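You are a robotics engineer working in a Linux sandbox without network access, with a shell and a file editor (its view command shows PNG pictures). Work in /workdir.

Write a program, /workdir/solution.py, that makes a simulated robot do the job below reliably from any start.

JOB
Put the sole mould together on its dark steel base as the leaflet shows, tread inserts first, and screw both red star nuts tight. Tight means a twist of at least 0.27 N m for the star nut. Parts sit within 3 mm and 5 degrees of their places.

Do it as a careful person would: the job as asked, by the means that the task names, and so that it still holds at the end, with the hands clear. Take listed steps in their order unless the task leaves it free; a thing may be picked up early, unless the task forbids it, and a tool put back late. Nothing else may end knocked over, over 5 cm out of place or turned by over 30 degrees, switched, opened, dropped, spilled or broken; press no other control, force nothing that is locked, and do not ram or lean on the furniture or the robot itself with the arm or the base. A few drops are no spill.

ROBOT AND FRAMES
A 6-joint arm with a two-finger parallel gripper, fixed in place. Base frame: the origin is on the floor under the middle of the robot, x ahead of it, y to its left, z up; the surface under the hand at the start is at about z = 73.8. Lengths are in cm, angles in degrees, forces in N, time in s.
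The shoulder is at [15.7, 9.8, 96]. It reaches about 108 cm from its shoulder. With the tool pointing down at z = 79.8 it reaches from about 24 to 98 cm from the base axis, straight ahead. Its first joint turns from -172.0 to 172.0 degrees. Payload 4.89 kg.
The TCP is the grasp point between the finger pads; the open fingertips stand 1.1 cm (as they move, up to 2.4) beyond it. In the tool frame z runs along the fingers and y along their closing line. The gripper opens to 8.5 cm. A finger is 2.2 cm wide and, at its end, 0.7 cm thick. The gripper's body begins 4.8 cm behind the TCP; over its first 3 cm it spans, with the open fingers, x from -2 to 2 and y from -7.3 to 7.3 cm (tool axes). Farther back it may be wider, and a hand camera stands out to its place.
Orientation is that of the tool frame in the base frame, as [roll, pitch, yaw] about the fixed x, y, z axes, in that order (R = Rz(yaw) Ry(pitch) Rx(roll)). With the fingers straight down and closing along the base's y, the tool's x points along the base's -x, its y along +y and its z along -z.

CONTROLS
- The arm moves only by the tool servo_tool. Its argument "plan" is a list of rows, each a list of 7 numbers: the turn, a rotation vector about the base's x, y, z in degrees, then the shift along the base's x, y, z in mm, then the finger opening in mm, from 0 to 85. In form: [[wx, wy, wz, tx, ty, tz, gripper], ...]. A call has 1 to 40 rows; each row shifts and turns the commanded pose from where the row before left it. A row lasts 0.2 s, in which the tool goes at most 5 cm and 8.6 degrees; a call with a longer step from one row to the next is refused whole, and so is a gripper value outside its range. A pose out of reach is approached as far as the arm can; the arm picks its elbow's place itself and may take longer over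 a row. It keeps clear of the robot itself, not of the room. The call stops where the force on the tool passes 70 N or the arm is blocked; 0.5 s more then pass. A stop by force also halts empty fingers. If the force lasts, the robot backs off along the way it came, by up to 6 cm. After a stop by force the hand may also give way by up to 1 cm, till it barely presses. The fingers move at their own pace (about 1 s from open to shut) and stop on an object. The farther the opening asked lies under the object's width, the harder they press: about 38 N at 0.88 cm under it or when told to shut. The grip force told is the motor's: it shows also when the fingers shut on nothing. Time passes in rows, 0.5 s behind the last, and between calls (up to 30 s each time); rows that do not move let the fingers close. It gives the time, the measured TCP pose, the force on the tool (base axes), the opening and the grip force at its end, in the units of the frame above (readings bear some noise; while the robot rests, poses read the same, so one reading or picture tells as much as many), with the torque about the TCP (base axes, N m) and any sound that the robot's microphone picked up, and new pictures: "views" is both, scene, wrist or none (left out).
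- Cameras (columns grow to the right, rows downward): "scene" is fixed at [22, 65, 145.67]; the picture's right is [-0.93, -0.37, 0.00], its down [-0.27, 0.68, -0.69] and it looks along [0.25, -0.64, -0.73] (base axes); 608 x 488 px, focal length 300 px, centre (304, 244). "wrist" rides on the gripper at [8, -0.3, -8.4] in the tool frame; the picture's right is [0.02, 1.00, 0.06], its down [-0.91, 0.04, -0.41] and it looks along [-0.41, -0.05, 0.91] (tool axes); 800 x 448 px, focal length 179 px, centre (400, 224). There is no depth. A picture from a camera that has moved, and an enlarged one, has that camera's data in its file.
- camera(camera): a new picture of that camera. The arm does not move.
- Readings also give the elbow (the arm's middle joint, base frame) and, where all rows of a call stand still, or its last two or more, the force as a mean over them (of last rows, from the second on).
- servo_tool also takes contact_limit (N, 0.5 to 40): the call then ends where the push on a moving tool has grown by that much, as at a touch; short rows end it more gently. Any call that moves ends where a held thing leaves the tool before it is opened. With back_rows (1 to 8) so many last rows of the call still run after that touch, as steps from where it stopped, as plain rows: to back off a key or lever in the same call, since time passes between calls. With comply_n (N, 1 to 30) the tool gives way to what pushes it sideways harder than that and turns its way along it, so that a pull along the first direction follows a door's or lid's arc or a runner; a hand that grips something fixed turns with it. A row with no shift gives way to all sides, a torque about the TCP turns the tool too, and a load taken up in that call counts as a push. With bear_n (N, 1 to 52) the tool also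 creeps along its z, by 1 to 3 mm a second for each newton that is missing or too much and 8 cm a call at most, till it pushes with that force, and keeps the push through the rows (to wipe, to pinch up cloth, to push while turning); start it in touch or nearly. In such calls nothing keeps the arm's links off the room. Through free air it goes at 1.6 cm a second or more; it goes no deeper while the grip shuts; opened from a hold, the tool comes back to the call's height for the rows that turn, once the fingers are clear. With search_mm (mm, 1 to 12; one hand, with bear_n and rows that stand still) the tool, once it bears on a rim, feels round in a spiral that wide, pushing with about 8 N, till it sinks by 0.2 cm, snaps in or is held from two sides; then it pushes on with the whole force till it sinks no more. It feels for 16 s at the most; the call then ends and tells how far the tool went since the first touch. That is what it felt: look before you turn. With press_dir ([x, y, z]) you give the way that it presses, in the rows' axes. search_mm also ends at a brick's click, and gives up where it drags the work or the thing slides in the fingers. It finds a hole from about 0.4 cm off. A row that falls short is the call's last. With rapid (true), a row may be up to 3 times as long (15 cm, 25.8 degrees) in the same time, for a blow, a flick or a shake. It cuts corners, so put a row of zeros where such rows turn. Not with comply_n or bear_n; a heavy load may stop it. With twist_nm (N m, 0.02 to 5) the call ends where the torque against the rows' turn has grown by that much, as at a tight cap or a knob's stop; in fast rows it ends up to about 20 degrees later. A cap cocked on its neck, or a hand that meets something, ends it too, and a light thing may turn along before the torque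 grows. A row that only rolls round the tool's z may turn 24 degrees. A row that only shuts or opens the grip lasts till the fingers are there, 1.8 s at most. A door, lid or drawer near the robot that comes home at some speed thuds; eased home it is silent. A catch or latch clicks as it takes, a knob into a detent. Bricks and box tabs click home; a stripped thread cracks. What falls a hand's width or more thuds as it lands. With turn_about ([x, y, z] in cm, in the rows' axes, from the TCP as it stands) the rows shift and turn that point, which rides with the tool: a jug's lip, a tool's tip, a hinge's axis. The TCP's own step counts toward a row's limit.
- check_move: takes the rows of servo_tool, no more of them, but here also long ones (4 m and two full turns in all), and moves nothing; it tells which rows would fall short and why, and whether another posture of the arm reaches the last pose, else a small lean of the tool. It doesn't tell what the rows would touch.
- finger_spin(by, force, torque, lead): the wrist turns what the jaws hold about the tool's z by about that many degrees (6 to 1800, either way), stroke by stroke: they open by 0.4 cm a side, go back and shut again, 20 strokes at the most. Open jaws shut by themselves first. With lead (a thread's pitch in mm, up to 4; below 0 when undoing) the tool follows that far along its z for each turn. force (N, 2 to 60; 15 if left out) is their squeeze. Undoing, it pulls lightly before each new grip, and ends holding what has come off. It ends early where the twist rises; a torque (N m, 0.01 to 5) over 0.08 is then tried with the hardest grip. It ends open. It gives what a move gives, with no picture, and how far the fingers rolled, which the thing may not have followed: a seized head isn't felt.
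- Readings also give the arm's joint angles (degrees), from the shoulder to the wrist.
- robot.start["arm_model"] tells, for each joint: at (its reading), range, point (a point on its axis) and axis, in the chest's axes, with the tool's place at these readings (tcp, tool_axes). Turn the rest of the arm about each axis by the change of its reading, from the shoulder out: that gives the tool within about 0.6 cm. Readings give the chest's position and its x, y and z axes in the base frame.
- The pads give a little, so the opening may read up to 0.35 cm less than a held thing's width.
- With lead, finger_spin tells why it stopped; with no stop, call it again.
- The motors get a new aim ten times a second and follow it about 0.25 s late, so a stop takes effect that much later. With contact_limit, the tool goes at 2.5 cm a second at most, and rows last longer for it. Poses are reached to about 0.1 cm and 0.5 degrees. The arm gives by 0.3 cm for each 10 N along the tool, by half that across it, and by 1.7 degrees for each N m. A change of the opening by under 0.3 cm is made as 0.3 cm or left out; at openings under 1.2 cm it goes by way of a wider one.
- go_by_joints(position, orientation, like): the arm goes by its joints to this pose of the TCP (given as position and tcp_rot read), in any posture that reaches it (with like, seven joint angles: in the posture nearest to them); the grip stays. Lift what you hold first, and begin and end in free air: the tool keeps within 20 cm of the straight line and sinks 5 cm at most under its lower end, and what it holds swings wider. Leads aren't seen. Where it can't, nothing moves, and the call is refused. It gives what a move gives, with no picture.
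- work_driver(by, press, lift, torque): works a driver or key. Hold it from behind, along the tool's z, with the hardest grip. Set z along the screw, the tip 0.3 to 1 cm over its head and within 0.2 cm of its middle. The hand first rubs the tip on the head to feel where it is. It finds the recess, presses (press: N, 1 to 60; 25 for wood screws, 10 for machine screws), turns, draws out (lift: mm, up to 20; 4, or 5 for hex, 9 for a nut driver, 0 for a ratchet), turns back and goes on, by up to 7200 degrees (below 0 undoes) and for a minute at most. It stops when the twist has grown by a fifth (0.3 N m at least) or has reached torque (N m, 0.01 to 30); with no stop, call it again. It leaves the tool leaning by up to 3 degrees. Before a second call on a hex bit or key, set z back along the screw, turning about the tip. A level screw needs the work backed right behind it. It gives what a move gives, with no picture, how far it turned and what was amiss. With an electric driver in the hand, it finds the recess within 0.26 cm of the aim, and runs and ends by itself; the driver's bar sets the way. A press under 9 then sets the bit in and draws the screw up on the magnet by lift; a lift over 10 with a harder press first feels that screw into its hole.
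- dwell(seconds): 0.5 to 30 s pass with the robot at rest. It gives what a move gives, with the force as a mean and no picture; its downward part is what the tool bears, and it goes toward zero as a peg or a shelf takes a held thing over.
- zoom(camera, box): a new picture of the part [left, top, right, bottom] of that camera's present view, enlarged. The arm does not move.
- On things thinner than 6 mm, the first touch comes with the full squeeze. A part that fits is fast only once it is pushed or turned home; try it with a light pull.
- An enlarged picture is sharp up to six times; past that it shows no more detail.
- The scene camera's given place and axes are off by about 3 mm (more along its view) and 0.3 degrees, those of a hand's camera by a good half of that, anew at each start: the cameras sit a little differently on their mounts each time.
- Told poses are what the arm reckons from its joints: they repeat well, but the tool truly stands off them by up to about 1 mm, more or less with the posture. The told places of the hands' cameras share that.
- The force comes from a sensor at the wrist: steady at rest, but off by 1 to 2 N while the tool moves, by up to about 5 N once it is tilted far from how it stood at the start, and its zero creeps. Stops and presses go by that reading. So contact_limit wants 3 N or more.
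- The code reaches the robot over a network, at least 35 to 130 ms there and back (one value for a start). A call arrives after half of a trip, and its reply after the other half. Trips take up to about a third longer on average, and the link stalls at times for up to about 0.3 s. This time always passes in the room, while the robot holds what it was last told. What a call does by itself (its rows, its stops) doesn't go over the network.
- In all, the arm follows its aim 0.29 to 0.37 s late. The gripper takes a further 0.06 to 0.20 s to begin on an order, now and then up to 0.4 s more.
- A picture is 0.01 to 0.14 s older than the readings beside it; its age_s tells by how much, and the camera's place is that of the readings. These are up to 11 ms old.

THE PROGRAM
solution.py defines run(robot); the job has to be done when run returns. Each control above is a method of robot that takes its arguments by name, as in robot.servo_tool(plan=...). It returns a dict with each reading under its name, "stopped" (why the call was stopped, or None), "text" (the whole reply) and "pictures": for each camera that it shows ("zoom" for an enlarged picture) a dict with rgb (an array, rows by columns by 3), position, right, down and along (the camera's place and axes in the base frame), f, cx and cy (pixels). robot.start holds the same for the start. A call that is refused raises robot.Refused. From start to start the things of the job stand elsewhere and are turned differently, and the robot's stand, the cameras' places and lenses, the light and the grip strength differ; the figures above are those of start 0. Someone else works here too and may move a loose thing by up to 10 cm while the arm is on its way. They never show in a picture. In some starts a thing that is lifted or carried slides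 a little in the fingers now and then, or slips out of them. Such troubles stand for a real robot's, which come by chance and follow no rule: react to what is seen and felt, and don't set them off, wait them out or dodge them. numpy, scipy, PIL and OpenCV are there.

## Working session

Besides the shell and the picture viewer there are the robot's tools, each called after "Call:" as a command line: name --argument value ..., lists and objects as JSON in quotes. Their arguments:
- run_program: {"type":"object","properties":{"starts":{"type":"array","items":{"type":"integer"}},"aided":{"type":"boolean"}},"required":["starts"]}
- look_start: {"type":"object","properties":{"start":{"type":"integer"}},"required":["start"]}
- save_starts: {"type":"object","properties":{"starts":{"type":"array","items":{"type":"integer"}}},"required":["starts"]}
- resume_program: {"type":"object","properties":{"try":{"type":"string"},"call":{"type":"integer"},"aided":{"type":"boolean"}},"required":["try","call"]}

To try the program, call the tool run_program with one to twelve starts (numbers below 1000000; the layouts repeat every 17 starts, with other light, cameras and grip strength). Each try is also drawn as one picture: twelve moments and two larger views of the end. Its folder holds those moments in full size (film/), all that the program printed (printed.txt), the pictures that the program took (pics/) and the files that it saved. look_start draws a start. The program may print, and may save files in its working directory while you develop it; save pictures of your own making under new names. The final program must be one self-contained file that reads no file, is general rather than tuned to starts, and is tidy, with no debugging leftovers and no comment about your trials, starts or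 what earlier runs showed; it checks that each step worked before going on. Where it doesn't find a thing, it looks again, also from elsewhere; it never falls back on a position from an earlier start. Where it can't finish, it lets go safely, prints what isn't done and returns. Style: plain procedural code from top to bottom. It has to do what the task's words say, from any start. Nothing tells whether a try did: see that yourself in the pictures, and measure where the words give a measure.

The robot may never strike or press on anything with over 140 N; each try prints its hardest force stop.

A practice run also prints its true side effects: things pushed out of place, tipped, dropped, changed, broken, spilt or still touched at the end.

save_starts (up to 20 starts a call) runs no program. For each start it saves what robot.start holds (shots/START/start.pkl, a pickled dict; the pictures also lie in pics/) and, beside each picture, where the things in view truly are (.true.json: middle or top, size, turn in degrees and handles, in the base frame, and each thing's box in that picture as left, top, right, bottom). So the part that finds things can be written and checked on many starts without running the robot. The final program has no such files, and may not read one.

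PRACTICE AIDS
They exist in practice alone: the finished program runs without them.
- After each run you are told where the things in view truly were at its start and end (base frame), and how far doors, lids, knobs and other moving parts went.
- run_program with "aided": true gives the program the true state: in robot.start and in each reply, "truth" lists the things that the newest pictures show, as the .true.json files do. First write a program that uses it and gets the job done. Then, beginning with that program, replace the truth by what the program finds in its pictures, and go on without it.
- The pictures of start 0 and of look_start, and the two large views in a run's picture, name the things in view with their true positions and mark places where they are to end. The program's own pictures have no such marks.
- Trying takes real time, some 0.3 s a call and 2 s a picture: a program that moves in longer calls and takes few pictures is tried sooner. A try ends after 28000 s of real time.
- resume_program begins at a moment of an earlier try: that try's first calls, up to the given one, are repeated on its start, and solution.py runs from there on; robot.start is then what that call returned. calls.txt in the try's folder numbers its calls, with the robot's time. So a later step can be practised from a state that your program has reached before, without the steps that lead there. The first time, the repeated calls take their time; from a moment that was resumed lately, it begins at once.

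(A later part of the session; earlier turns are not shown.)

View /workdir/runs/036_start85/film.png

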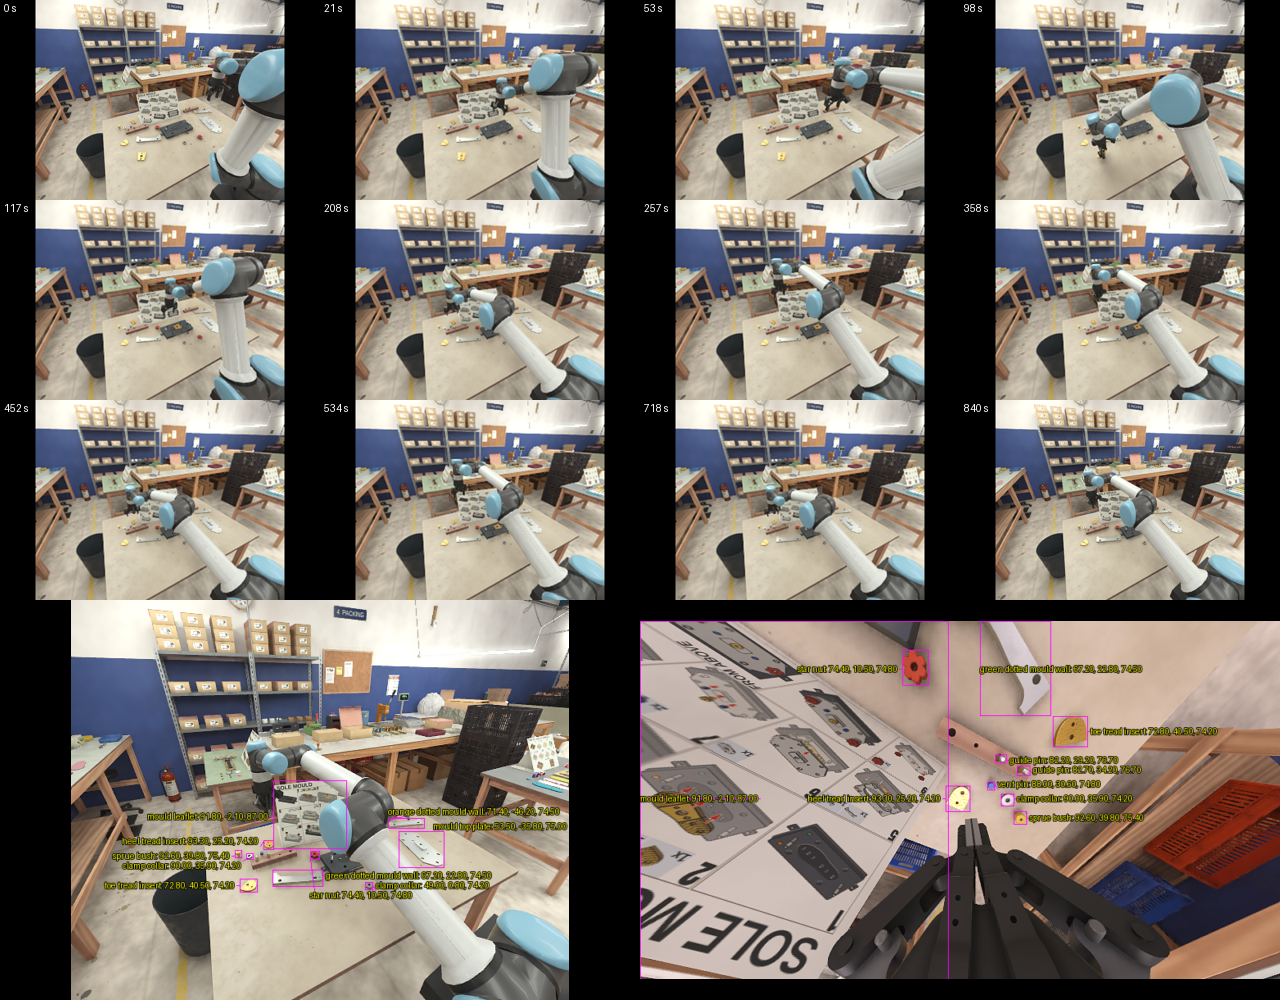

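```bash
cd /workdir && sed -n 56,72p runs/036_start85/calls.txt | cut -c1-900; cat dev/debug.py; cat dev/off.py
```

```text
56 116.7 s servo_tool
57 116.8 s zoom
58 142.4 s servo_tool
59 164.6 s servo_tool
60 186.8 s servo_tool
61 208.4 s servo_tool
62 230.6 s servo_tool
63 232.2 s servo_tool
64 232.3 s zoom
65 234.0 s servo_tool
66 236.5 s servo_tool
67 237.4 s servo_tool
68 239.6 s servo_tool
69 243.3 s servo_tool
70 245.0 s servo_tool
71 248.2 s servo_tool
72 250.1 s servo_tool


import pickle, time, os, resource
np.set_printoptions(suppress=True, precision=2, linewidth=200)
CALLS=[0]; SHOTS=[0]; T0=[time.time(), time.process_time()]
DROP=[0]; TRUTH=[None]; DROPPED=[]; RNG=np.random.default_rng()
def arm_drop(part,goals):
    P=globals().get('DROPS',{})
    if not any(p is part for p in DROPPED) and RNG.random()<P.get(part.kind.split()[-1],P.get('all',0)):
        n=sum(len(between(A,B,32))-1 for A,B in zip([arm.aim]+goals,goals)); DROP[0]=int(RNG.integers(max(1,n//3),n+1)); print('   DROP',DROP[0],'of',n)
    DROPPED.append(part)
def snapshot():
    return dict(eye=vars(eye),arm=(arm.aim,arm.grip),calls=CALLS[0],level=bench.level,
        things=[{k:v for k,v in vars(t).items() if k!='shape'} for t in [bench.base,bench.leaflet,*bench.things]])
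def dump_scan(scan):
    pickle.dump(dict(snapshot(),views=[pack(v) for v in scan.views],low=scan.low,high=scan.high,truth=TRUTH[0]),open('statec%d.pkl'%CALLS[0],'wb'))
    print('  scan c%d'%CALLS[0],(scan.low+scan.high)/2,'r',round((scan.high-scan.low)[0]/2))
class Counted:
    def __init__(s, r): s.r=r
    def __getattr__(s, n):
        f=getattr(s.r,n)
        if n in('start','Refused'): return f
        def g(**k):
            assert time.time()-T0[0]<3200,'debug time limit'
            CALLS[0]+=1
            if DROP[0] and n=='servo_tool':
                i=min(DROP[0],len(k['plan'])-3,30); DROP[0]=0; w=min(85,opening()+7)
                f(plan=k['plan'][:i]+[p[:6]+[w] for p in k['plan'][i:i+3]]+[[0]*6+[w]]*2); CALLS[0]+=1
                r=f(plan=[[0]*6+[arm.grip]]); r['stopped']='practice drop'; arm.grip=max(arm.grip,10*r['gripper_width']-3) if 0 else arm.grip
            else: r=f(**k)
            if r.get('truth'): TRUTH[0]=r['truth']
            for line in r['text'].split('\n'):
                if 'sound' in line or 'thud' in line: print('   !!',CALLS[0],line[:200])
            if r.get('stopped') and 'contact_limit' not in k and 'bear_n' not in k and n=='servo_tool': print('   !! stopped',CALLS[0],r['stopped'])
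            return r
        return g
def resume(robot):
    arm.robot=Counted(robot); T0[0]=time.time()
    if 'STATE' not in globals(): return 0
    import base64
    globals()['prepare']=lambda r: None
    st=pickle.loads(base64.b64decode(STATE)); vars(eye).update(st['eye']); arm.aim,arm.grip=st['arm']; CALLS[0]=st['calls']
    mk=lambda d: Record(**{'drags':0,'failed_grips':[],'failed_searches':0,**d},shape=SHAPES[d['kind']])
    bench.level=st['level']; bench.base,bench.leaflet,*bench.things=map(mk,st['things'])
    if any(t.placed for t in things_of('top plate')):
        for k in list(SEATS)[:7]: SEATS[k]=[]
def checkpoint():
    done=sum(t.placed for t in bench.things); done=str(done)+'b'*os.path.exists('state%d.pkl'%done)
    pickle.dump(dict(done=done,eye=vars(eye),arm=(arm.aim,arm.grip),calls=CALLS[0],level=bench.level,
        things=[{k:v for k,v in vars(t).items() if k!='shape'} for t in [bench.base,bench.leaflet,*bench.things]]),open('state%s.pkl'%done,'wb'))
    print('== step',done,'calls',CALLS[0],'real %.0f cpu %.0f'%(time.time()-T0[0],time.process_time()-T0[1]),'MB',resource.getrusage(0).ru_maxrss//1000)
def extra():
    return [l for l in arm.reply['text'].split('\n') if l.split(':')[0] not in ('time','position','tcp_rot','contact_force','mean force','ft_torque','gripper_width','grip_force','joint angles','elbow','chest position','chest axes',"joints allow a turn about the tool's z of")]
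def pack(view):
    d=dict(vars(view)); d['rgb']=cv2.imencode('.png',view.rgb)[1]; d['free']=cv2.imencode('.png',view.free)[1]; return d
def dump_world():
    print('world',len(bench.things),'leaflet %.2f'%bench.leaflet.score,'missing',[k for k in LARGE_KINDS+SMALL_KINDS if len(things_of(k))<SHAPES[k].count],'odd',[(t.kind,round(tilt_of(t.pose)),round(floor_of(t))) for t in bench.things if tilt_of(t.pose)>3 or abs(floor_of(t))>2.5 and t.kind!='guide pin'],'min score %.2f'%min(t.score for t in bench.things))
def shot(name,views,things):
    for view in views:
        im=view.rgb.copy()
        for t in things:
            P=model_edges(t,view)[0]
            if len(P):
                for u in project(view,P): cv2.circle(im,tuple(np.round(u*16).astype(int).tolist()),16,(0,255,0),-1,cv2.LINE_AA,4)
        im[cv2.morphologyEx(view.free,cv2.MORPH_GRADIENT,np.ones((2,2)))>0]=(255,0,255)
        n='d%03d_%s_%s'%(SHOTS[0],name,things[0].kind.replace(' ','') if things else 'none'); SHOTS[0]+=1
        cv2.putText(im,n,(8,22),0,.7,(255,255,0),2); cv2.imwrite(n+'.jpg',im[...,::-1])
        d=dict(vars(view)); d['rgb']=cv2.imencode('.png',view.rgb)[1]; d['free']=cv2.imencode('.png',view.free)[1]
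        pickle.dump(dict(view=d,things=[(t.kind,t.pose) for t in things],error=eye.error,hold=arm.hold,width=opening()),open(n+'.pkl','wb'))
LOG=[]; _print=print
def print(*a):
    line=' '.join(map(str,a)); open('log.txt','a').write(line+'\n')
    if (line.startswith(('Stopped','The mould','END')) or 'trying again' in line and 'practice drop' not in line) and line not in LOG: _print(line[:110]); LOG.append(line)
def finish():
    print('END calls',CALLS[0],'real %.0f cpu %.0f'%(time.time()-T0[0],time.process_time()-T0[1]),'MB',resource.getrusage(0).ru_maxrss//1000)

_install=install
def install(kind,seat):
    try: _install(kind,seat)
    except Trouble as e:
        if 'DROPS' not in globals() or kind not in ('vent pin','sprue bush','size slug','guide pin'): raise
        print('Stopped FAILED',kind,e,'calls',CALLS[0])
        p=min([t for t in bench.things if t.kind==kind and not t.placed],key=lambda t:t.score); p.pose,p.score,p.placed,p.fake=seat,1,True,1
_inspect=inspect
def inspect(parts): return _inspect([p for p in parts if not hasattr(p,'fake')])
import glob,pickle,time,sys,os
os.environ['OPENBLAS_NUM_THREADS']='1'
for f in sorted(glob.glob('/workdir/src/*.py')): exec(compile(open(f).read(),f,'exec'))
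exec(open('/workdir/dev/debug.py').read()); print=_print
np.set_printoptions(suppress=True,precision=2,linewidth=170)
NAMES={'toe tread insert':'toe insert','waist tread insert':'waist insert','heel tread insert':'heel insert','copper size slug':'size slug','green dotted mould wall':'green wall','orange dotted mould wall':'orange wall','mould top plate':'top plate','clamp collar':'collar','mould leaflet':'leaflet'}
def load(s):
    L=pickle.load(open(glob.glob(f'/workdir/runs/00[89]_start{s}/log.pkl')[0],'rb')); V={}; T=[]; eye.error=np.eye(4)
    for v in L:
        for t in v['truth'] or []:
            t['kind']=NAMES.get(t['name'],t['name']); t['c']=np.array(t['centre'])*10
            if not any(u['kind']==t['kind'] and length(u['c']-t['c'])<10 for u in T): T.append(t)
        if 'rgb' in v:
            arm.at=v['at']; arm.reply={'gripper_width':v['width']/10}; V.setdefault(v['name'],[]).append(make_view(v))
    return V,T
def save(n,im): cv2.imwrite('/workdir/pics/'+n+'.png',np.ascontiguousarray(im[...,::-1]))
def draw(view,things,others=()):
    im=view.rgb.copy()
    for t in things:
        P=model_edges(t,view)[0]
        if len(P):
            for u in project(view,P): cv2.circle(im,tuple(np.round(u*16).astype(int)),12,(0,255,0),-1,cv2.LINE_AA,4)
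    im[cv2.morphologyEx(view.free,cv2.MORPH_GRADIENT,np.ones((2,2)))>0]=(255,0,255)
    return im
def tile(ims,n):
    ims=ims+[0*ims[0]]*(-len(ims)%n); return np.vstack([np.hstack(ims[i:i+n]) for i in range(0,len(ims),n)])
def setup(s):
    V,T=load(s); B,eye.error=pickle.load(open('/workdir/dev/bases.pkl','rb'))[s]
    return V,T,changed(make_thing("base",B),score=1)
import json
def truth(s):
    V,T=load(s)
    for f in glob.glob(f'/workdir/shots/{s}/pics/*.true.json')+glob.glob(f'/workdir/shots/{s+17}/pics/*.true.json')+glob.glob(f'/workdir/shots/{s+34}/pics/*.true.json'):
        for t in json.load(open(f))['things']:
            t['kind']=NAMES.get(t['name'],t['name']); t['c']=np.array(t['centre'])*10
            if not any(u['kind']==t['kind'] and length((u['c']-t['c'])[:2])<35 for u in T): t['far']=1; T.append(t)
    return T
def world(s):
    V,T,b=setup(s); bench.base=b; bench.level=b.pose[2,3]-24
    th,L=pickle.load(open('/workdir/dev/world%s.pkl'%'ab'[s>8],'rb'))[s]; bench.leaflet=make_thing('leaflet',L)
    bench.things=[changed(make_thing(k,p),score=sc) for k,p,sc in th]
    return [mask_leaflet(v) for v in V['survey']]
def crop(v,things,p,n,out=400):
    u=project(v,np.array([p],float))[0]; k=out/n
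    w=Record(**vars(v)); M=np.array([[k,0,out/2-k*u[0]],[0,k,out/2-k*u[1]]]); w.rgb=cv2.warpAffine(v.rgb,M,(out,out),flags=cv2.INTER_CUBIC); w.free=cv2.warpAffine(v.free,M,(out,out)); w.f=v.f*k; w.centre=v.centre*k+M[:,2]
    return draw(w,things)
def unpack(d):
    d=dict(d); d['rgb']=cv2.imdecode(d['rgb'],1); d['free']=cv2.imdecode(d['free'],0); return Record(**d)
def state(run,step):
    st=pickle.load(open(f'/workdir/runs/{run}/state{step}.pkl','rb')); vars(eye).update(st['eye']); arm.aim,arm.grip=st['arm']; arm.at=arm.aim.copy(); arm.reply={'gripper_width':arm.grip/10}
    mk=lambda d: Record(**{'drags':0,'failed_grips':[],'failed_searches':0,**d},shape=SHAPES[d['kind']]); bench.level=st['level']; bench.base,bench.leaflet,*bench.things=map(mk,st['things'])
def getshot(run,n):
    d=pickle.load(open(glob.glob(f'/workdir/runs/{run}/d{n:03d}*.pkl')[0],'rb')); return unpack(d['view']),[make_thing(k,p) for k,p in d['things']],d
def surveyed(run,i=0):
    fs=sorted(glob.glob(f'/workdir/runs/{run}/survey*.pkl'),key=lambda f:int(f.split('survey')[-1][:-4]))
    return [unpack(d) for d in pickle.load(open(fs[i],'rb'))]
def hsv(t,v):
    P=face_points(t); P=P[in_view(v,P)]; c=sample(v.rgb,project(v,P)); return np.median(cv2.cvtColor(c.astype(np.float32),cv2.COLOR_RGB2HSV)[:,0],0)
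def getscan(run,c):
    state(run,'c%d'%c); d=pickle.load(open(f'/workdir/runs/{run}/statec{c}.pkl','rb')); return Record(views=[unpack(v) for v in d['views']],low=d['low'],high=d['high'],truth=d['truth'])
```

```bash
cd /workdir && cat src/40_find.py; grep -h -A3 "^drag heel\|^heel insert t" runs/03[2-5]_start68/log.txt runs/035_start85/printed.txt runs/0*_start51/log.txt runs/0*_start34/log.txt runs/0*_start17/log.txt | cut -c1-220
```

```text
# ---------------------------------------------------------------- finding things

bench = Record(level=None, base=None, leaflet=None, things=[])
BENCH_LOW, BENCH_HIGH = np.array([200, -760]), np.array([1120, 760])
MAP_CORNER, MAP_SIZE = np.array([-200, -1000]), np.array([1500, 2000])
LARGE_KINDS = ["top plate", "rack", "orange wall", "green wall",
               "heel insert", "waist insert", "toe insert"]
SMALL_KINDS = ["star nut", "collar", "sprue bush", "size slug", "vent pin", "guide pin"]
RAISED_FLOORS = [12, 24, 36, 46]    # heights at which a part may lie on other things
FAINT = 0.3    # the least score of a match that is worth a closer look
SEEN = 0.45    # the least score of a thing that counts as seen
CLEAR = 0.7    # below this score, a part is looked at again before it is gripped
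SURE = 0.8     # below this score, a better match is still looked for


def relief(things):
    """A map of heights, 1 mm a cell, of the base, the leaflet and these things."""
    slabs = []
    for thing in [bench.base, *things]:
        for tier in thing.shape.tiers:
            points = apply(thing.pose, tier.points)
            outline = apply(thing.pose, at_height(tier.outline, tier.high))[:, :2]
            if abs(thing.pose[2, 2]) < 0.99:
                outline = cv2.convexHull(points[:, :2].astype(np.float32))[:, 0]
            slabs.append((points[:, 2].max(), outline))
    for y in range(6, 301, 6):
        strip = apply(bench.leaflet.pose, at_height(oblong(212, 26) + (0, y + 20), 0))
        slabs.append((apply(bench.leaflet.pose, [0, y, 0])[2], strip[:, :2]))
    heights = np.full(MAP_SIZE[::-1], bench.level, np.float32)
    for top, outline in sorted(slabs, key=lambda slab: slab[0]):
        cv2.fillPoly(heights, [((outline - MAP_CORNER) * 8).astype(np.int32)], float(top), shift=3)
    return heights


def ground_at(heights, points):
    cells = np.clip(points[:, :2] - MAP_CORNER + 0.5, 0, MAP_SIZE - 1).astype(int)
    return heights[cells[:, 1], cells[:, 0]]


def floor_of(thing):
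    """How high above the table the thing's lowest point is."""
    return apply(thing.pose, thing.shape.points)[:, 2].min() - bench.level


def lying(kind, rest):
    """The pose of a thing that lies at this pitch on the level 0, centred on the origin."""
    T = pose(pitch=rest) @ pose(*-SHAPES[kind].middle)
    return raised(T, -apply(T, SHAPES[kind].points)[:, 2].min())


def pattern(kind, rest):
    """The height, points and directions of the edges that a lying thing shows; and yaws to try."""
    form, T = SHAPES[kind], lying(kind, rest)
    if rest % 180:
        level = apply(T, form.middle)[2]
        outlines = [cv2.convexHull(apply(T, tier.points)[:, :2].astype(np.float32))[:, 0]
                    for tier in form.tiers]
    else:
        face = form.body.low if rest == 180 else form.body.high
        level = apply(T, [0, 0, face])[2]
        outlines = [form.body.outline] + [circle(r, x, y) for x, y, z, r, through in form.rings
                                          if through or abs(z - face) < 1.5]
        outlines = [apply(T, at_height(outline, face))[:, :2] for outline in outlines]
    weights = np.sqrt([length(np.ptp(outline, axis=0)) for outline in outlines])
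    edges = map(resample, outlines, (63 * weights / weights.sum()).astype(int))
    points, directions = map(np.vstack, zip(*edges))
    step = np.clip(90 / length(points).max(), 0.8, 10)
    yaws = np.arange(0, 360 if rest % 180 else form.period or 1, step)
    return level, points, directions, yaws


def face_points(thing):
    """Points on the upper face of the thing's body, a little way in from its rim."""
    body = thing.shape.body
    height = (body.low + body.high + thing.pose[2, 2] * (body.high - body.low)) / 2
    return apply(thing.pose, at_height(body.rim + 3 * body.along[:, ::-1] * (-1, 1), height))


def best_views(views, thing, least=0.3):
    """The one or two views that show the thing best."""
    points = face_points(thing)
    shown = [(in_view(view, points).mean(), view) for view in views]
    shown.sort(key=lambda s: length(lens(s[1])[:3, 3] - points[0]) / (s[0] + 0.01))
    return [view for share, view in shown if share >= least][:2]


def has_colour(thing, views):
    """Whether enough of the thing's upper face has its colour in the views."""
    points = face_points(thing)
    rgb = np.vstack([sample(view.rgb, project(view, points))[in_view(view, points)]
                     for view in views])
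    weights = np.where(rgb.max(2) > GLARE, 0.15, 1)
    return np.average(coloured(rgb, thing.shape.colour), weights=weights) > 0.4


def neighbours(thing):
    """The other things that might hide some of this one."""
    near = []
    for other in [bench.base, *bench.things]:
        gap = length(centre(other) - centre(thing))
        itself = other.kind == thing.kind and gap <= 12
        if other.score >= SEEN and gap < other.shape.radius + thing.shape.radius + 20:
            near += [] if itself else [other]
    return near


def stands_plainly(thing):
    """Whether the thing stands flat on the table, or a guide pin in its rack."""
    floor = 4 if thing.kind == "guide pin" else 0
    return abs(floor_of(thing) - floor) < 3 and abs(wrap(tilt_of(thing.pose), 180)) < 2


def is_buried(thing):
    """Whether the thing would lie inside the table or, if it is small, inside a large thing."""
    at_seat = any(length((seat[:3, 3] - centre(thing))[:2]) < 8 for seat in seats_of(thing.kind))
    if thing.kind in LARGE_KINDS or at_seat or thing.kind == "guide pin" and stands_plainly(thing):
        return floor_of(thing) < -4
    points = thing.shape.body.points if tilt_of(thing.pose) < 45 else thing.shape.points
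    covered = hidden(apply(thing.pose, points) + UP, centre(thing) + 5000 * UP,
                     [bench.base, *things_of(*LARGE_KINDS)])
    return floor_of(thing) < -4 or covered.mean() > 0.15


def shows_other_face(thing, views):
    """Whether close views show the thing's blank face instead of its marked one, or the reverse."""
    if not thing.shape.mark or abs(thing.pose[2, 2]) < 0.7:
        return False
    x, y, half = thing.shape.mark
    upright, steps = thing.pose[2, 2] > 0, np.arange(-half, half, 0.25)
    points = apply(thing.pose, corners([x + steps, y + steps, [upright * thing.shape.body.high]]))
    contrasts = []
    for view in views:
        if view.f > 2.3 * length(lens(view)[:3, 3] - points[0]) and in_view(view, points).all():
            pixels = project(view, points).reshape(len(steps), -1)
            patch = sample(view.rgb, pixels).astype(np.float32)
            detail = cv2.GaussianBlur(patch, (0, 0), 1) - cv2.GaussianBlur(patch, (0, 0), 4)
            contrasts.append(detail.std() / view.grain)
    return bool(contrasts) and (max(contrasts) > 2) != upright


def settled(thing):
    """The thing turned to lie exactly on its side or on its back, if it very nearly does."""
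    middle, axis = centre(thing), unit(np.cross(UP, thing.pose[:3, 2]))
    for rest in filter(None, thing.shape.rests):
        turn = nudge(np.r_[middle, (abs(rest) - tilt_of(thing.pose)) * axis]) @ pose(*-middle)
        if distance_to(thing, turn @ thing.pose) < 1.2:
            return put(thing, turn @ thing.pose)
    return thing


def refit(thing, views):
    """The loose thing, fitted anew to the views. One that is not yet known must have its colour."""
    if not views or thing.score < CLEAR and not has_colour(thing, views):
        return changed(thing, score=0.0)
    level = abs(wrap(tilt_of(thing.pose), 180)) < 2
    best = fit(thing, views, RESTING if level else LOOSE, neighbours(thing))
    if level and best.score < SURE and not stands_plainly(thing):
        tilted = fit(thing, views, LOOSE, neighbours(thing))
        best = tilted if tilted.score > best.score + 0.07 else best
    best.score -= 0.35 * shows_other_face(best, views)
    return settled(best)


def guesses_by_edges(kind, scan, floors):
    """Where the edges of a thing that rests at one of these heights show: (share found, pose)."""
    form = SHAPES[kind]
    ground = relief([t for t in things_of(*LARGE_KINDS)
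                     if t.shape.radius > 0.8 * form.radius and t.kind != kind])
    known = [t for t in things_of(*SMALL_KINDS) if t.score >= 0.85 and t.kind != kind]
    guesses = []
    for rest in form.rests:
        level, points, directions, yaws = pattern(kind, rest)
        places = []
        for floor in floors:
            plan = make_plan(scan.views, bench.level + floor + level, scan.low, scan.high)
            for x, y, yaw, share in match(plan, points, directions, yaws, form.colour):
                guess = make_thing(kind, pose(x, y, bench.level + floor, yaw) @ lying(kind, rest))
                under = np.percentile(ground_at(ground, face_points(guess)), 75 if floor else 25)
                taken = any(length(centre(t)[:2] - (x, y)) < t.shape.radius for t in known)
                if abs(under - bench.level - floor) < 5.5 and not (taken and kind in SMALL_KINDS):
                    places.append((share, guess.pose))
        guesses += sorted(places, key=lambda place: -place[0])[:2 + 4 * form.count + len(floors)]
    return guesses


def roughly_fitted(kind, scan, poses):
    """Things of this kind, fitted from poses that may be well off; the best first."""
    things = [make_thing(kind, T) for T in poses]
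    span = min(6, SHAPES[kind].radius / 4 + 1)
    things = [fit(t, scan.views, (9, 9, 15, 15, 15, 9), neighbours(t), span) for t in things]
    return sorted((t for t in things if not is_buried(t)), key=lambda t: -t.score)


def guesses_aslant(kind, scan, hints):
    """Poses in which a thing may lean on others.

    They come from a coarse search of tilted planes; a small part is then also
    turned every way about the best matches and about the things given as hints.
    """
    form, half = SHAPES[kind], (scan.high - scan.low) / 2
    patterns = [(lying(kind, rest), *pattern(kind, rest)) for rest in form.rests]
    guesses = []
    for pitch, roll in np.vstack([(0, 0), circle(16, n=6), circle(33, n=10)]):
        frame = pose(*scan.low + half, bench.level + 40, 0, pitch, roll)
        views = [changed(view, told=inverse(frame) @ view.told) for view in scan.views]
        reach = 30 + 1.2 * np.hypot(pitch, roll)
        for z in np.arange(-reach, reach + 7, 15):
            plan = make_plan(views, z, -half, half)
            for rested, level, points, directions, yaws in patterns:
                yaws = yaws[::2] if len(yaws) > 60 else yaws
                for x, y, yaw, share in match(plan, points, directions, yaws, form.colour, 0.4)[:3]:
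                    guesses.append((share, frame @ pose(x, y, z - level, yaw) @ rested))
    guesses.sort(key=lambda guess: -guess[0])
    poses = [T for _, T in guesses if -25 < floor_of(make_thing(kind, T)) < 75]
    things = roughly_fitted(kind, scan, poses[:80])
    if kind in SMALL_KINDS:
        attitudes = product(range(0, 360, 40), range(30, 180, 30), range(0, form.period or 1, 30))
        poses = [pose(*centre(t), yaw, pitch) @ pose(*-form.middle, twist)
                 for yaw, pitch, twist in attitudes for t in things[:1] + hints]
        things = things[:4] + roughly_fitted(kind, scan, poses)
    return [t.pose for t in things[:10]]


def guesses_by_blue(scan):
    """The ways in which a vent pin could lie at each small blue patch."""
    size = tuple((scan.high - scan.low).astype(int).tolist())
    ground = cv2.dilate(relief(things_of(*LARGE_KINDS, "star nut", "collar")), np.ones((11, 11)))
    spots = []
    for view, margin in product(scan.views, (0.1, 0.02, 0.2)):
        blue = coloured(cv2.GaussianBlur(view.rgb, (0, 0), 1.5), "blue", margin) * view.free
        blue = (top_view(view, blue, bench.level + 14, scan.low, size) > 127).astype(np.uint8)
        for area, (x, y) in zip(*cv2.connectedComponentsWithStats(blue)[2:]):
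            if 50 < area[4] < 500 and cv2.getRectSubPix(blue, (70, 70), (x, y)).sum() < 800:
                spot = np.r_[scan.low + (x, y), bench.level + 14]
                spots.append((spot, lens(view)[:3, 3] - spot))
    spots.sort(key=lambda s: length(s[1]))
    attitudes = [(0, 0), (180, 0)] + [(90, yaw) for yaw in range(0, 360, 30)]
    in_hole = [(0, 0)] + [(30, yaw) for yaw in range(0, 360, 40)]
    guesses = []
    for i, (spot, ray) in enumerate(spots):
        if all(length(spot - other) > 12 for other, _ in spots[:i]):
            top = ground_at(ground, spot[None])[0] - bench.level
            ways = [(0, *a) for a in attitudes]
            if top > 5:
                ways += [(top, *a) for a in attitudes] + [(top - 8, *a) for a in in_hole]
            for floor, rest, yaw in ways:
                T = pose(0, 0, bench.level + floor, yaw) @ lying("vent pin", rest)
                rise = centre(make_thing("vent pin", T))[2] - spot[2]
                guesses.append((1, pose(*(spot + ray * rise / ray[2])[:2]) @ T))
    return guesses


def doubt(thing, guess, views):
    """What speaks against a thing that was fitted from a guess, as a loss of score."""
    behind_leaflet = apply(pose(roll=60) @ inverse(bench.leaflet.pose), centre(thing))[1] > 190
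    loss = 0.05 * max(0, abs(floor_of(thing) - floor_of(guess)) - 1.5)
    if tilt_of(guess.pose) > 1:
        loss += 0.08
    if behind_leaflet or is_buried(thing):
        loss += 0.3
    if thing.kind in SMALL_KINDS and floor_of(guess) > 5 and len(best_views(views, thing, 0.9)) < 2:
        loss += 0.25    # in a single view, a hole may pass for a round part
    return loss


def candidates(kind, scan, floors, expected=()):
    """What looks like this kind of thing, lying at one of these heights; the best first."""
    if kind == "vent pin":
        guesses = guesses_by_blue(scan)
    else:
        guesses = guesses_by_edges(kind, scan, floors)
    if kind == "guide pin":
        for rack, x in product(things_of("rack"), RACK_SLOTS):
            guesses.append((0.95, rack.pose @ pose(x, 0, 4)))
    found = []
    for share, T in guesses + [(1, T) for T in expected]:
        guess = make_thing(kind, T)
        thing = refit(guess, best_views(scan.views, guess))
        thing.score -= 0.7 * (1 - share) + doubt(thing, guess, scan.views)
        if thing.score >= FAINT:
            found.append(thing)
    return sorted(found, key=lambda thing: -thing.score)


def seats_of(kind):
    return [bench.base.pose @ pose(*place) for place in SEATS.get(kind, ())]


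def things_of(*kinds):
    """The things of these kinds that count as seen."""
    return [thing for thing in bench.things if thing.kind in kinds and thing.score >= SEEN]


def is_at(thing, T):
    """Whether the thing was seen at the pose T."""
    near = length(centre(thing) - centre(put(thing, T))) < 2.2
    least = SURE if thing.kind == "size slug" else SEEN    # its hole alone looks much like the slug
    return thing.score >= least and near and distance_to(thing, T) < 2.2 + thing.shape.radius / 20


def update(thing, seen):
    """Give a thing the pose and the score of a match.

    On its side the slug looks the same either way round, so it keeps its direction.
    """
    T = seen.pose
    if thing.kind == "size slug" and abs(T[2, 2]) < 0.7 and T[:, 2] @ thing.pose[:, 2] < 0:
        T = T @ pose(z=thing.shape.body.high, pitch=180)
    thing.pose = T if seen.score >= SEEN else thing.pose
    thing.score = seen.score


def adopt(new):
    """Enter a thing that was found, unless better matches have taken its place or its kind."""
    rivals = [t for t in things_of(*LARGE_KINDS, *SMALL_KINDS)
              if t.shape.radius < 3.2 * new.shape.radius
              and length((centre(new) - centre(t))[:2]) < min(25, new.shape.radius + 5)]
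    kin = [t for t in things_of(new.kind) if not any(t is rival for rival in rivals)]
    if len(kin) == new.shape.count:
        rivals.append(min(kin, key=lambda t: t.score + t.placed))
    if new.score < SEEN or any(t.placed or t.score > new.score - 0.03 for t in rivals):
        return
    for rival in rivals:
        rival.score = 0.0
    lost = [t for t in bench.things if t.kind == new.kind and t.score < SEEN]
    if lost:
        update(min(lost, key=lambda t: length(centre(t) - centre(new))), new)
    else:
        bench.things.append(new)


def review(scan):
    """Check the known things against a new scan, and search it for the doubtful ones."""
    for thing in bench.things:
        best = best_views(scan.views, thing, 0.8)
        if best and not thing.placed and thing.score >= SEEN:
            update(thing, refit(thing, best))
    for floors, kinds in product(([0], RAISED_FLOORS), (LARGE_KINDS, SMALL_KINDS)):
        found = []
        for kind in kinds:
            if sum(t.placed or t.score >= SURE for t in things_of(kind)) < SHAPES[kind].count:
                lost = [t.pose for t in bench.things if t.kind == kind and t.score < SEEN]
                found += candidates(kind, scan, floors, lost)
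        for new in sorted(found, key=lambda thing: -thing.score):
            adopt(new)


def find_leaflet(views):
    """The leaflet: its lower edge behind the base is found first, then its sides."""
    low = bench.base.pose[:2, 3] + (110, -122)
    plan = make_plan(views, bench.level + 5, low, low + (150, 244))
    line = np.c_[np.linspace(-120, 120, 63), np.zeros(63)]
    edges = match(plan, line, np.tile((1, 0), (63, 1)), np.arange(-110, -70, 0.3))[:40]
    edges = [e for i, e in enumerate(edges) if all(abs(e[0] - other[0]) > 5 for other in edges[:i])]
    guesses = [make_thing("leaflet", pose(x, y, bench.level + 5, yaw, roll=60) @ pose(along))
               for x, y, yaw, _ in edges for along in range(-140, 141, 8)]
    fits = [fit(guess, views, (9, 9, 0.01, 0.01, 0.01, 5), span=7) for guess in guesses]
    return max((t for t in fits if t.score >= FAINT), key=lambda t: t.score, default=None)


def mask_leaflet(view):
    """The view without the leaflet, whose drawings look like parts."""
    board = apply(bench.leaflet.pose, at_height(resample(oblong(213, 145) + (0, 158), 400)[0], 0))
    board = board[apply(inverse(lens(view)), board)[:, 2] > 10]
    if len(board) > 2:
        cv2.fillConvexPoly(view.free, cv2.convexHull(project(view, board).astype(np.int32)), 0)
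    return view

drag heel insert t 120.7 calls 58 [942.52 257.93 742.29] [941.55 259.9  772.7  -64.   -30.     0.  ] [-6.08 34.47  0.  ]
  close look 0.91 [-1.15  1.01  0.13] [-0.    0.    0.27]
  touched True [-0.29 -0.21 -0.03] [-1.9, 0.1, 1.1]
  dragged [-5.59 33.79 -0.13] [-2.8, -3.2, 13.5] None
--
heel insert t 190.5 calls 79 at [936.33 292.63 742.2 ] tilt 0 cost 7.2 pick [946.27 294.36 762.13  10.38 -10.     0.  ] gaps 6 6 put [529.06 322.85 762.17  20.94 -10.     0.  ] depth 0
  close look 0.99 [-0.16 -0.17  0.02] [0.   0.   0.29]
  at pick [-0.19 -0.07 -0.02] [ 0.11 -0.08 -0.05] [-1.2, 0.9, 1.6]
  gripped 44.4 of 43.3 38.5 [-1.2, 0.3, 2.4]
--
heel insert t 221.9 calls 94 at [519.97 319.35 742.24] tilt 0 cost 4.6 pick [523.23 320.54 760.72  21.54  -0.     0.  ] gaps 6 6 put [647.79  12.13 784.7  -96.04   0.     0.  ] depth 8
  close look 0.99 [ 0.04 -0.34  0.54] [ 0.   -0.    0.04]
  at pick [-0.17 -0.18  0.55] [ 0.13 -0.05  0.12] [-1.2, 0.8, 1.0]
  gripped 44.1 of 43.3 37.2 [-1.5, 1.0, 1.5]
--
drag heel insert t 122.2 calls 63 [941.75 257.52 742.58] [940.79 259.49 772.99 -64.   -30.     0.  ] [-6.08 34.47  0.  ]
  close look 0.82 [-0.08  0.05  0.61] [-0.   -0.   -0.19]
  touched True [ 0.19  0.45 -0.3 ] [1.0, 1.5, 3.9]
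  dragged [-4.91 34.55 -0.4 ] [2.2, -1.4, 19.4] None
--
heel insert t 174.8 calls 81 at [936.66 291.82 742.24] tilt 0 cost 8.3 pick [942.55 292.84 762.47  10.65 -10.     0.  ] gaps 6 6 put [647.49   8.41 786.82 -95.66 -10.    -0.  ] depth 8
  close look 0.93 [0.29 0.02 0.12] [-0.   -0.   -0.03]
  at pick [-0.27 -0.32  0.24] [ 0.    0.   -0.12] [0.3, -0.9, 1.4]
  gripped 44.5 of 43.3 90.5 [-0.6, -0.8, 2.5]
--
drag heel insert t 173.8 calls 82 [942.27 257.46 742.12] [941.31 259.43 772.28 -64.   -30.     0.  ] [-6.08 34.47  0.  ]
  close look 0.93 [-0.49  0.64  0.8 ] [-0.01 -0.   -0.95]
  touched True [ 0.15 -0.29 -0.58] [-1.0, 1.3, 1.1]
  dragged [-3.95 34.11 -0.68] [-1.3, -2.3, 19.5] None
--
heel insert t 229.0 calls 102 at [937.31 291.75 742.08] tilt 0 cost 11.0 pick [947.25 293.47 762.27  10.35 -10.     0.  ] gaps 6 3 put [647.44   4.34 786.25 -95.79 -10.     0.  ] depth 7
  close look 0.85 [ 0.41  0.07 -0.04] [-0.   -0.    0.16]
  at pick [ 0.21  0.27 -0.01] [ 0.02 -0.1  -0.41] [-0.4, 0.4, -0.4]
  gripped 44.4 of 43.3 80.7 [-0.3, 0.4, -0.1]
--
heel insert t 267.6 calls 124 at [742.16 270.37 742.35] tilt 0 cost 7.3 pick [740.2  268.64 759.14 -46.05  -0.     0.  ] gaps 6 6 put [519.4  315.07 758.85  20.8    0.    -0.  ] depth 0
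  close look 0.96 [-0.28  0.12  0.58] [-0.   -0.   -0.52]
  at pick [-0.14 -0.41  0.52] [ 0.35 -0.22 -0.12] [0.6, -0.1, -0.2]
  gripped 55.6 of 54.4 79.3 [0.5, -0.3, 0.6]
--
heel insert t 300.7 calls 142 at [519.65 318.1  742.06] tilt 0 cost 5.8 pick [518.48 321.37 760.79 111.1   -0.    -0.  ] gaps 6 6 put [648.11  10.92 784.8  -95.79  -0.     0.  ] depth 7
  close look 0.84 [-0.63 -0.24  0.69] [ 0.    0.   -0.24]
  at pick [ 0.28 -0.36  0.58] [-0.28 -0.11  0.05] [0.2, 0.6, -0.6]
  gripped 44.0 of 43.3 80.0 [0.3, 0.6, -0.1]
--
drag heel insert t 84.1 calls 56 [942.21 257.58 742.16] [941.25 259.56 772.32 -64.   -30.     0.  ] [-6.08 34.47  0.  ]
  dragged [-4.75 34.94  0.58] [0.5, -2.6, 18.8] None
heel insert t 109.0 calls 66 at [937.96 291.97 742.63] tilt 0 cost 7.3 pick [947.9  293.72 762.81  10.48 -10.     0.  ] gaps 6 6 put [546.51 298.69 762.35  15.   -10.    -0.  ] depth 0
  close look 0.88 [ 0.48  0.15 -0.04] [-0.   -0.   -0.11]
  at pick [-0.2  -0.4   0.31] [-0.06 -0.21 -0.19] [0.3, 0.2, 0.8]
  gripped 44.8 of 43.3 80.4 [0.1, -0.1, 1.1]
--
heel insert t 135.1 calls 81 at [538.21 296.17 742.16] tilt 0 cost 4.6 pick [541.58 297.   760.89  15.39  -0.     0.  ] gaps 6 6 put [647.9   11.26 784.89 -95.89   0.     0.  ] depth 7
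  close look 0.89 [-0.45  0.15 -0.03] [ 0.   -0.   -0.28]
  at pick [-0.23  0.21  0.37] [-0.02 -0.32  0.29] [0.0, 0.0, 0.6]
  gripped 44.1 of 43.3 76.7 [-0.4, -0.4, 0.5]
--
drag heel insert t 109.4 calls 54 [942.33 257.55 742.27] [941.36 259.53 772.43 -64.   -30.     0.  ] [-6.08 34.47  0.  ]
  dragged [-4.16 33.57  0.37] [-1.8, -2.5, 21.3] None
heel insert t 132.0 calls 64 at [937.96 291.98 742.64] tilt 0 cost 7.3 pick [947.9  293.72 762.82  10.4  -10.     0.  ] gaps 6 6 put [546.55 298.67 762.45  15.   -10.    -0.  ] depth 0
  close look 0.88 [ 0.73 -0.    0.1 ] [ 0.   -0.   -0.03]
  at pick [-0.05 -0.03  0.13] [0.06 0.22 0.04] [0.0, 0.1, 0.6]
  gripped 44.8 of 43.3 79.7 [-0.8, -0.3, 1.2]
--
heel insert t 202.8 calls 95 at [538.72 295.56 742.27] tilt 0 cost 4.6 pick [542.09 296.39 760.99  15.16  -0.     0.  ] gaps 6 6 put [647.94  11.24 784.99 -95.89  -0.     0.  ] depth 7
  close look 0.89 [ 0.11 -0.14  0.02] [ 0.   -0.   -0.13]
  at pick [-0.01  0.06 -0.19] [ 0.03 -0.1   0.17] [-0.5, -0.3, 0.3]
  gripped 44.1 of 43.3 77.0 [-1.3, -0.5, 2.1]
```

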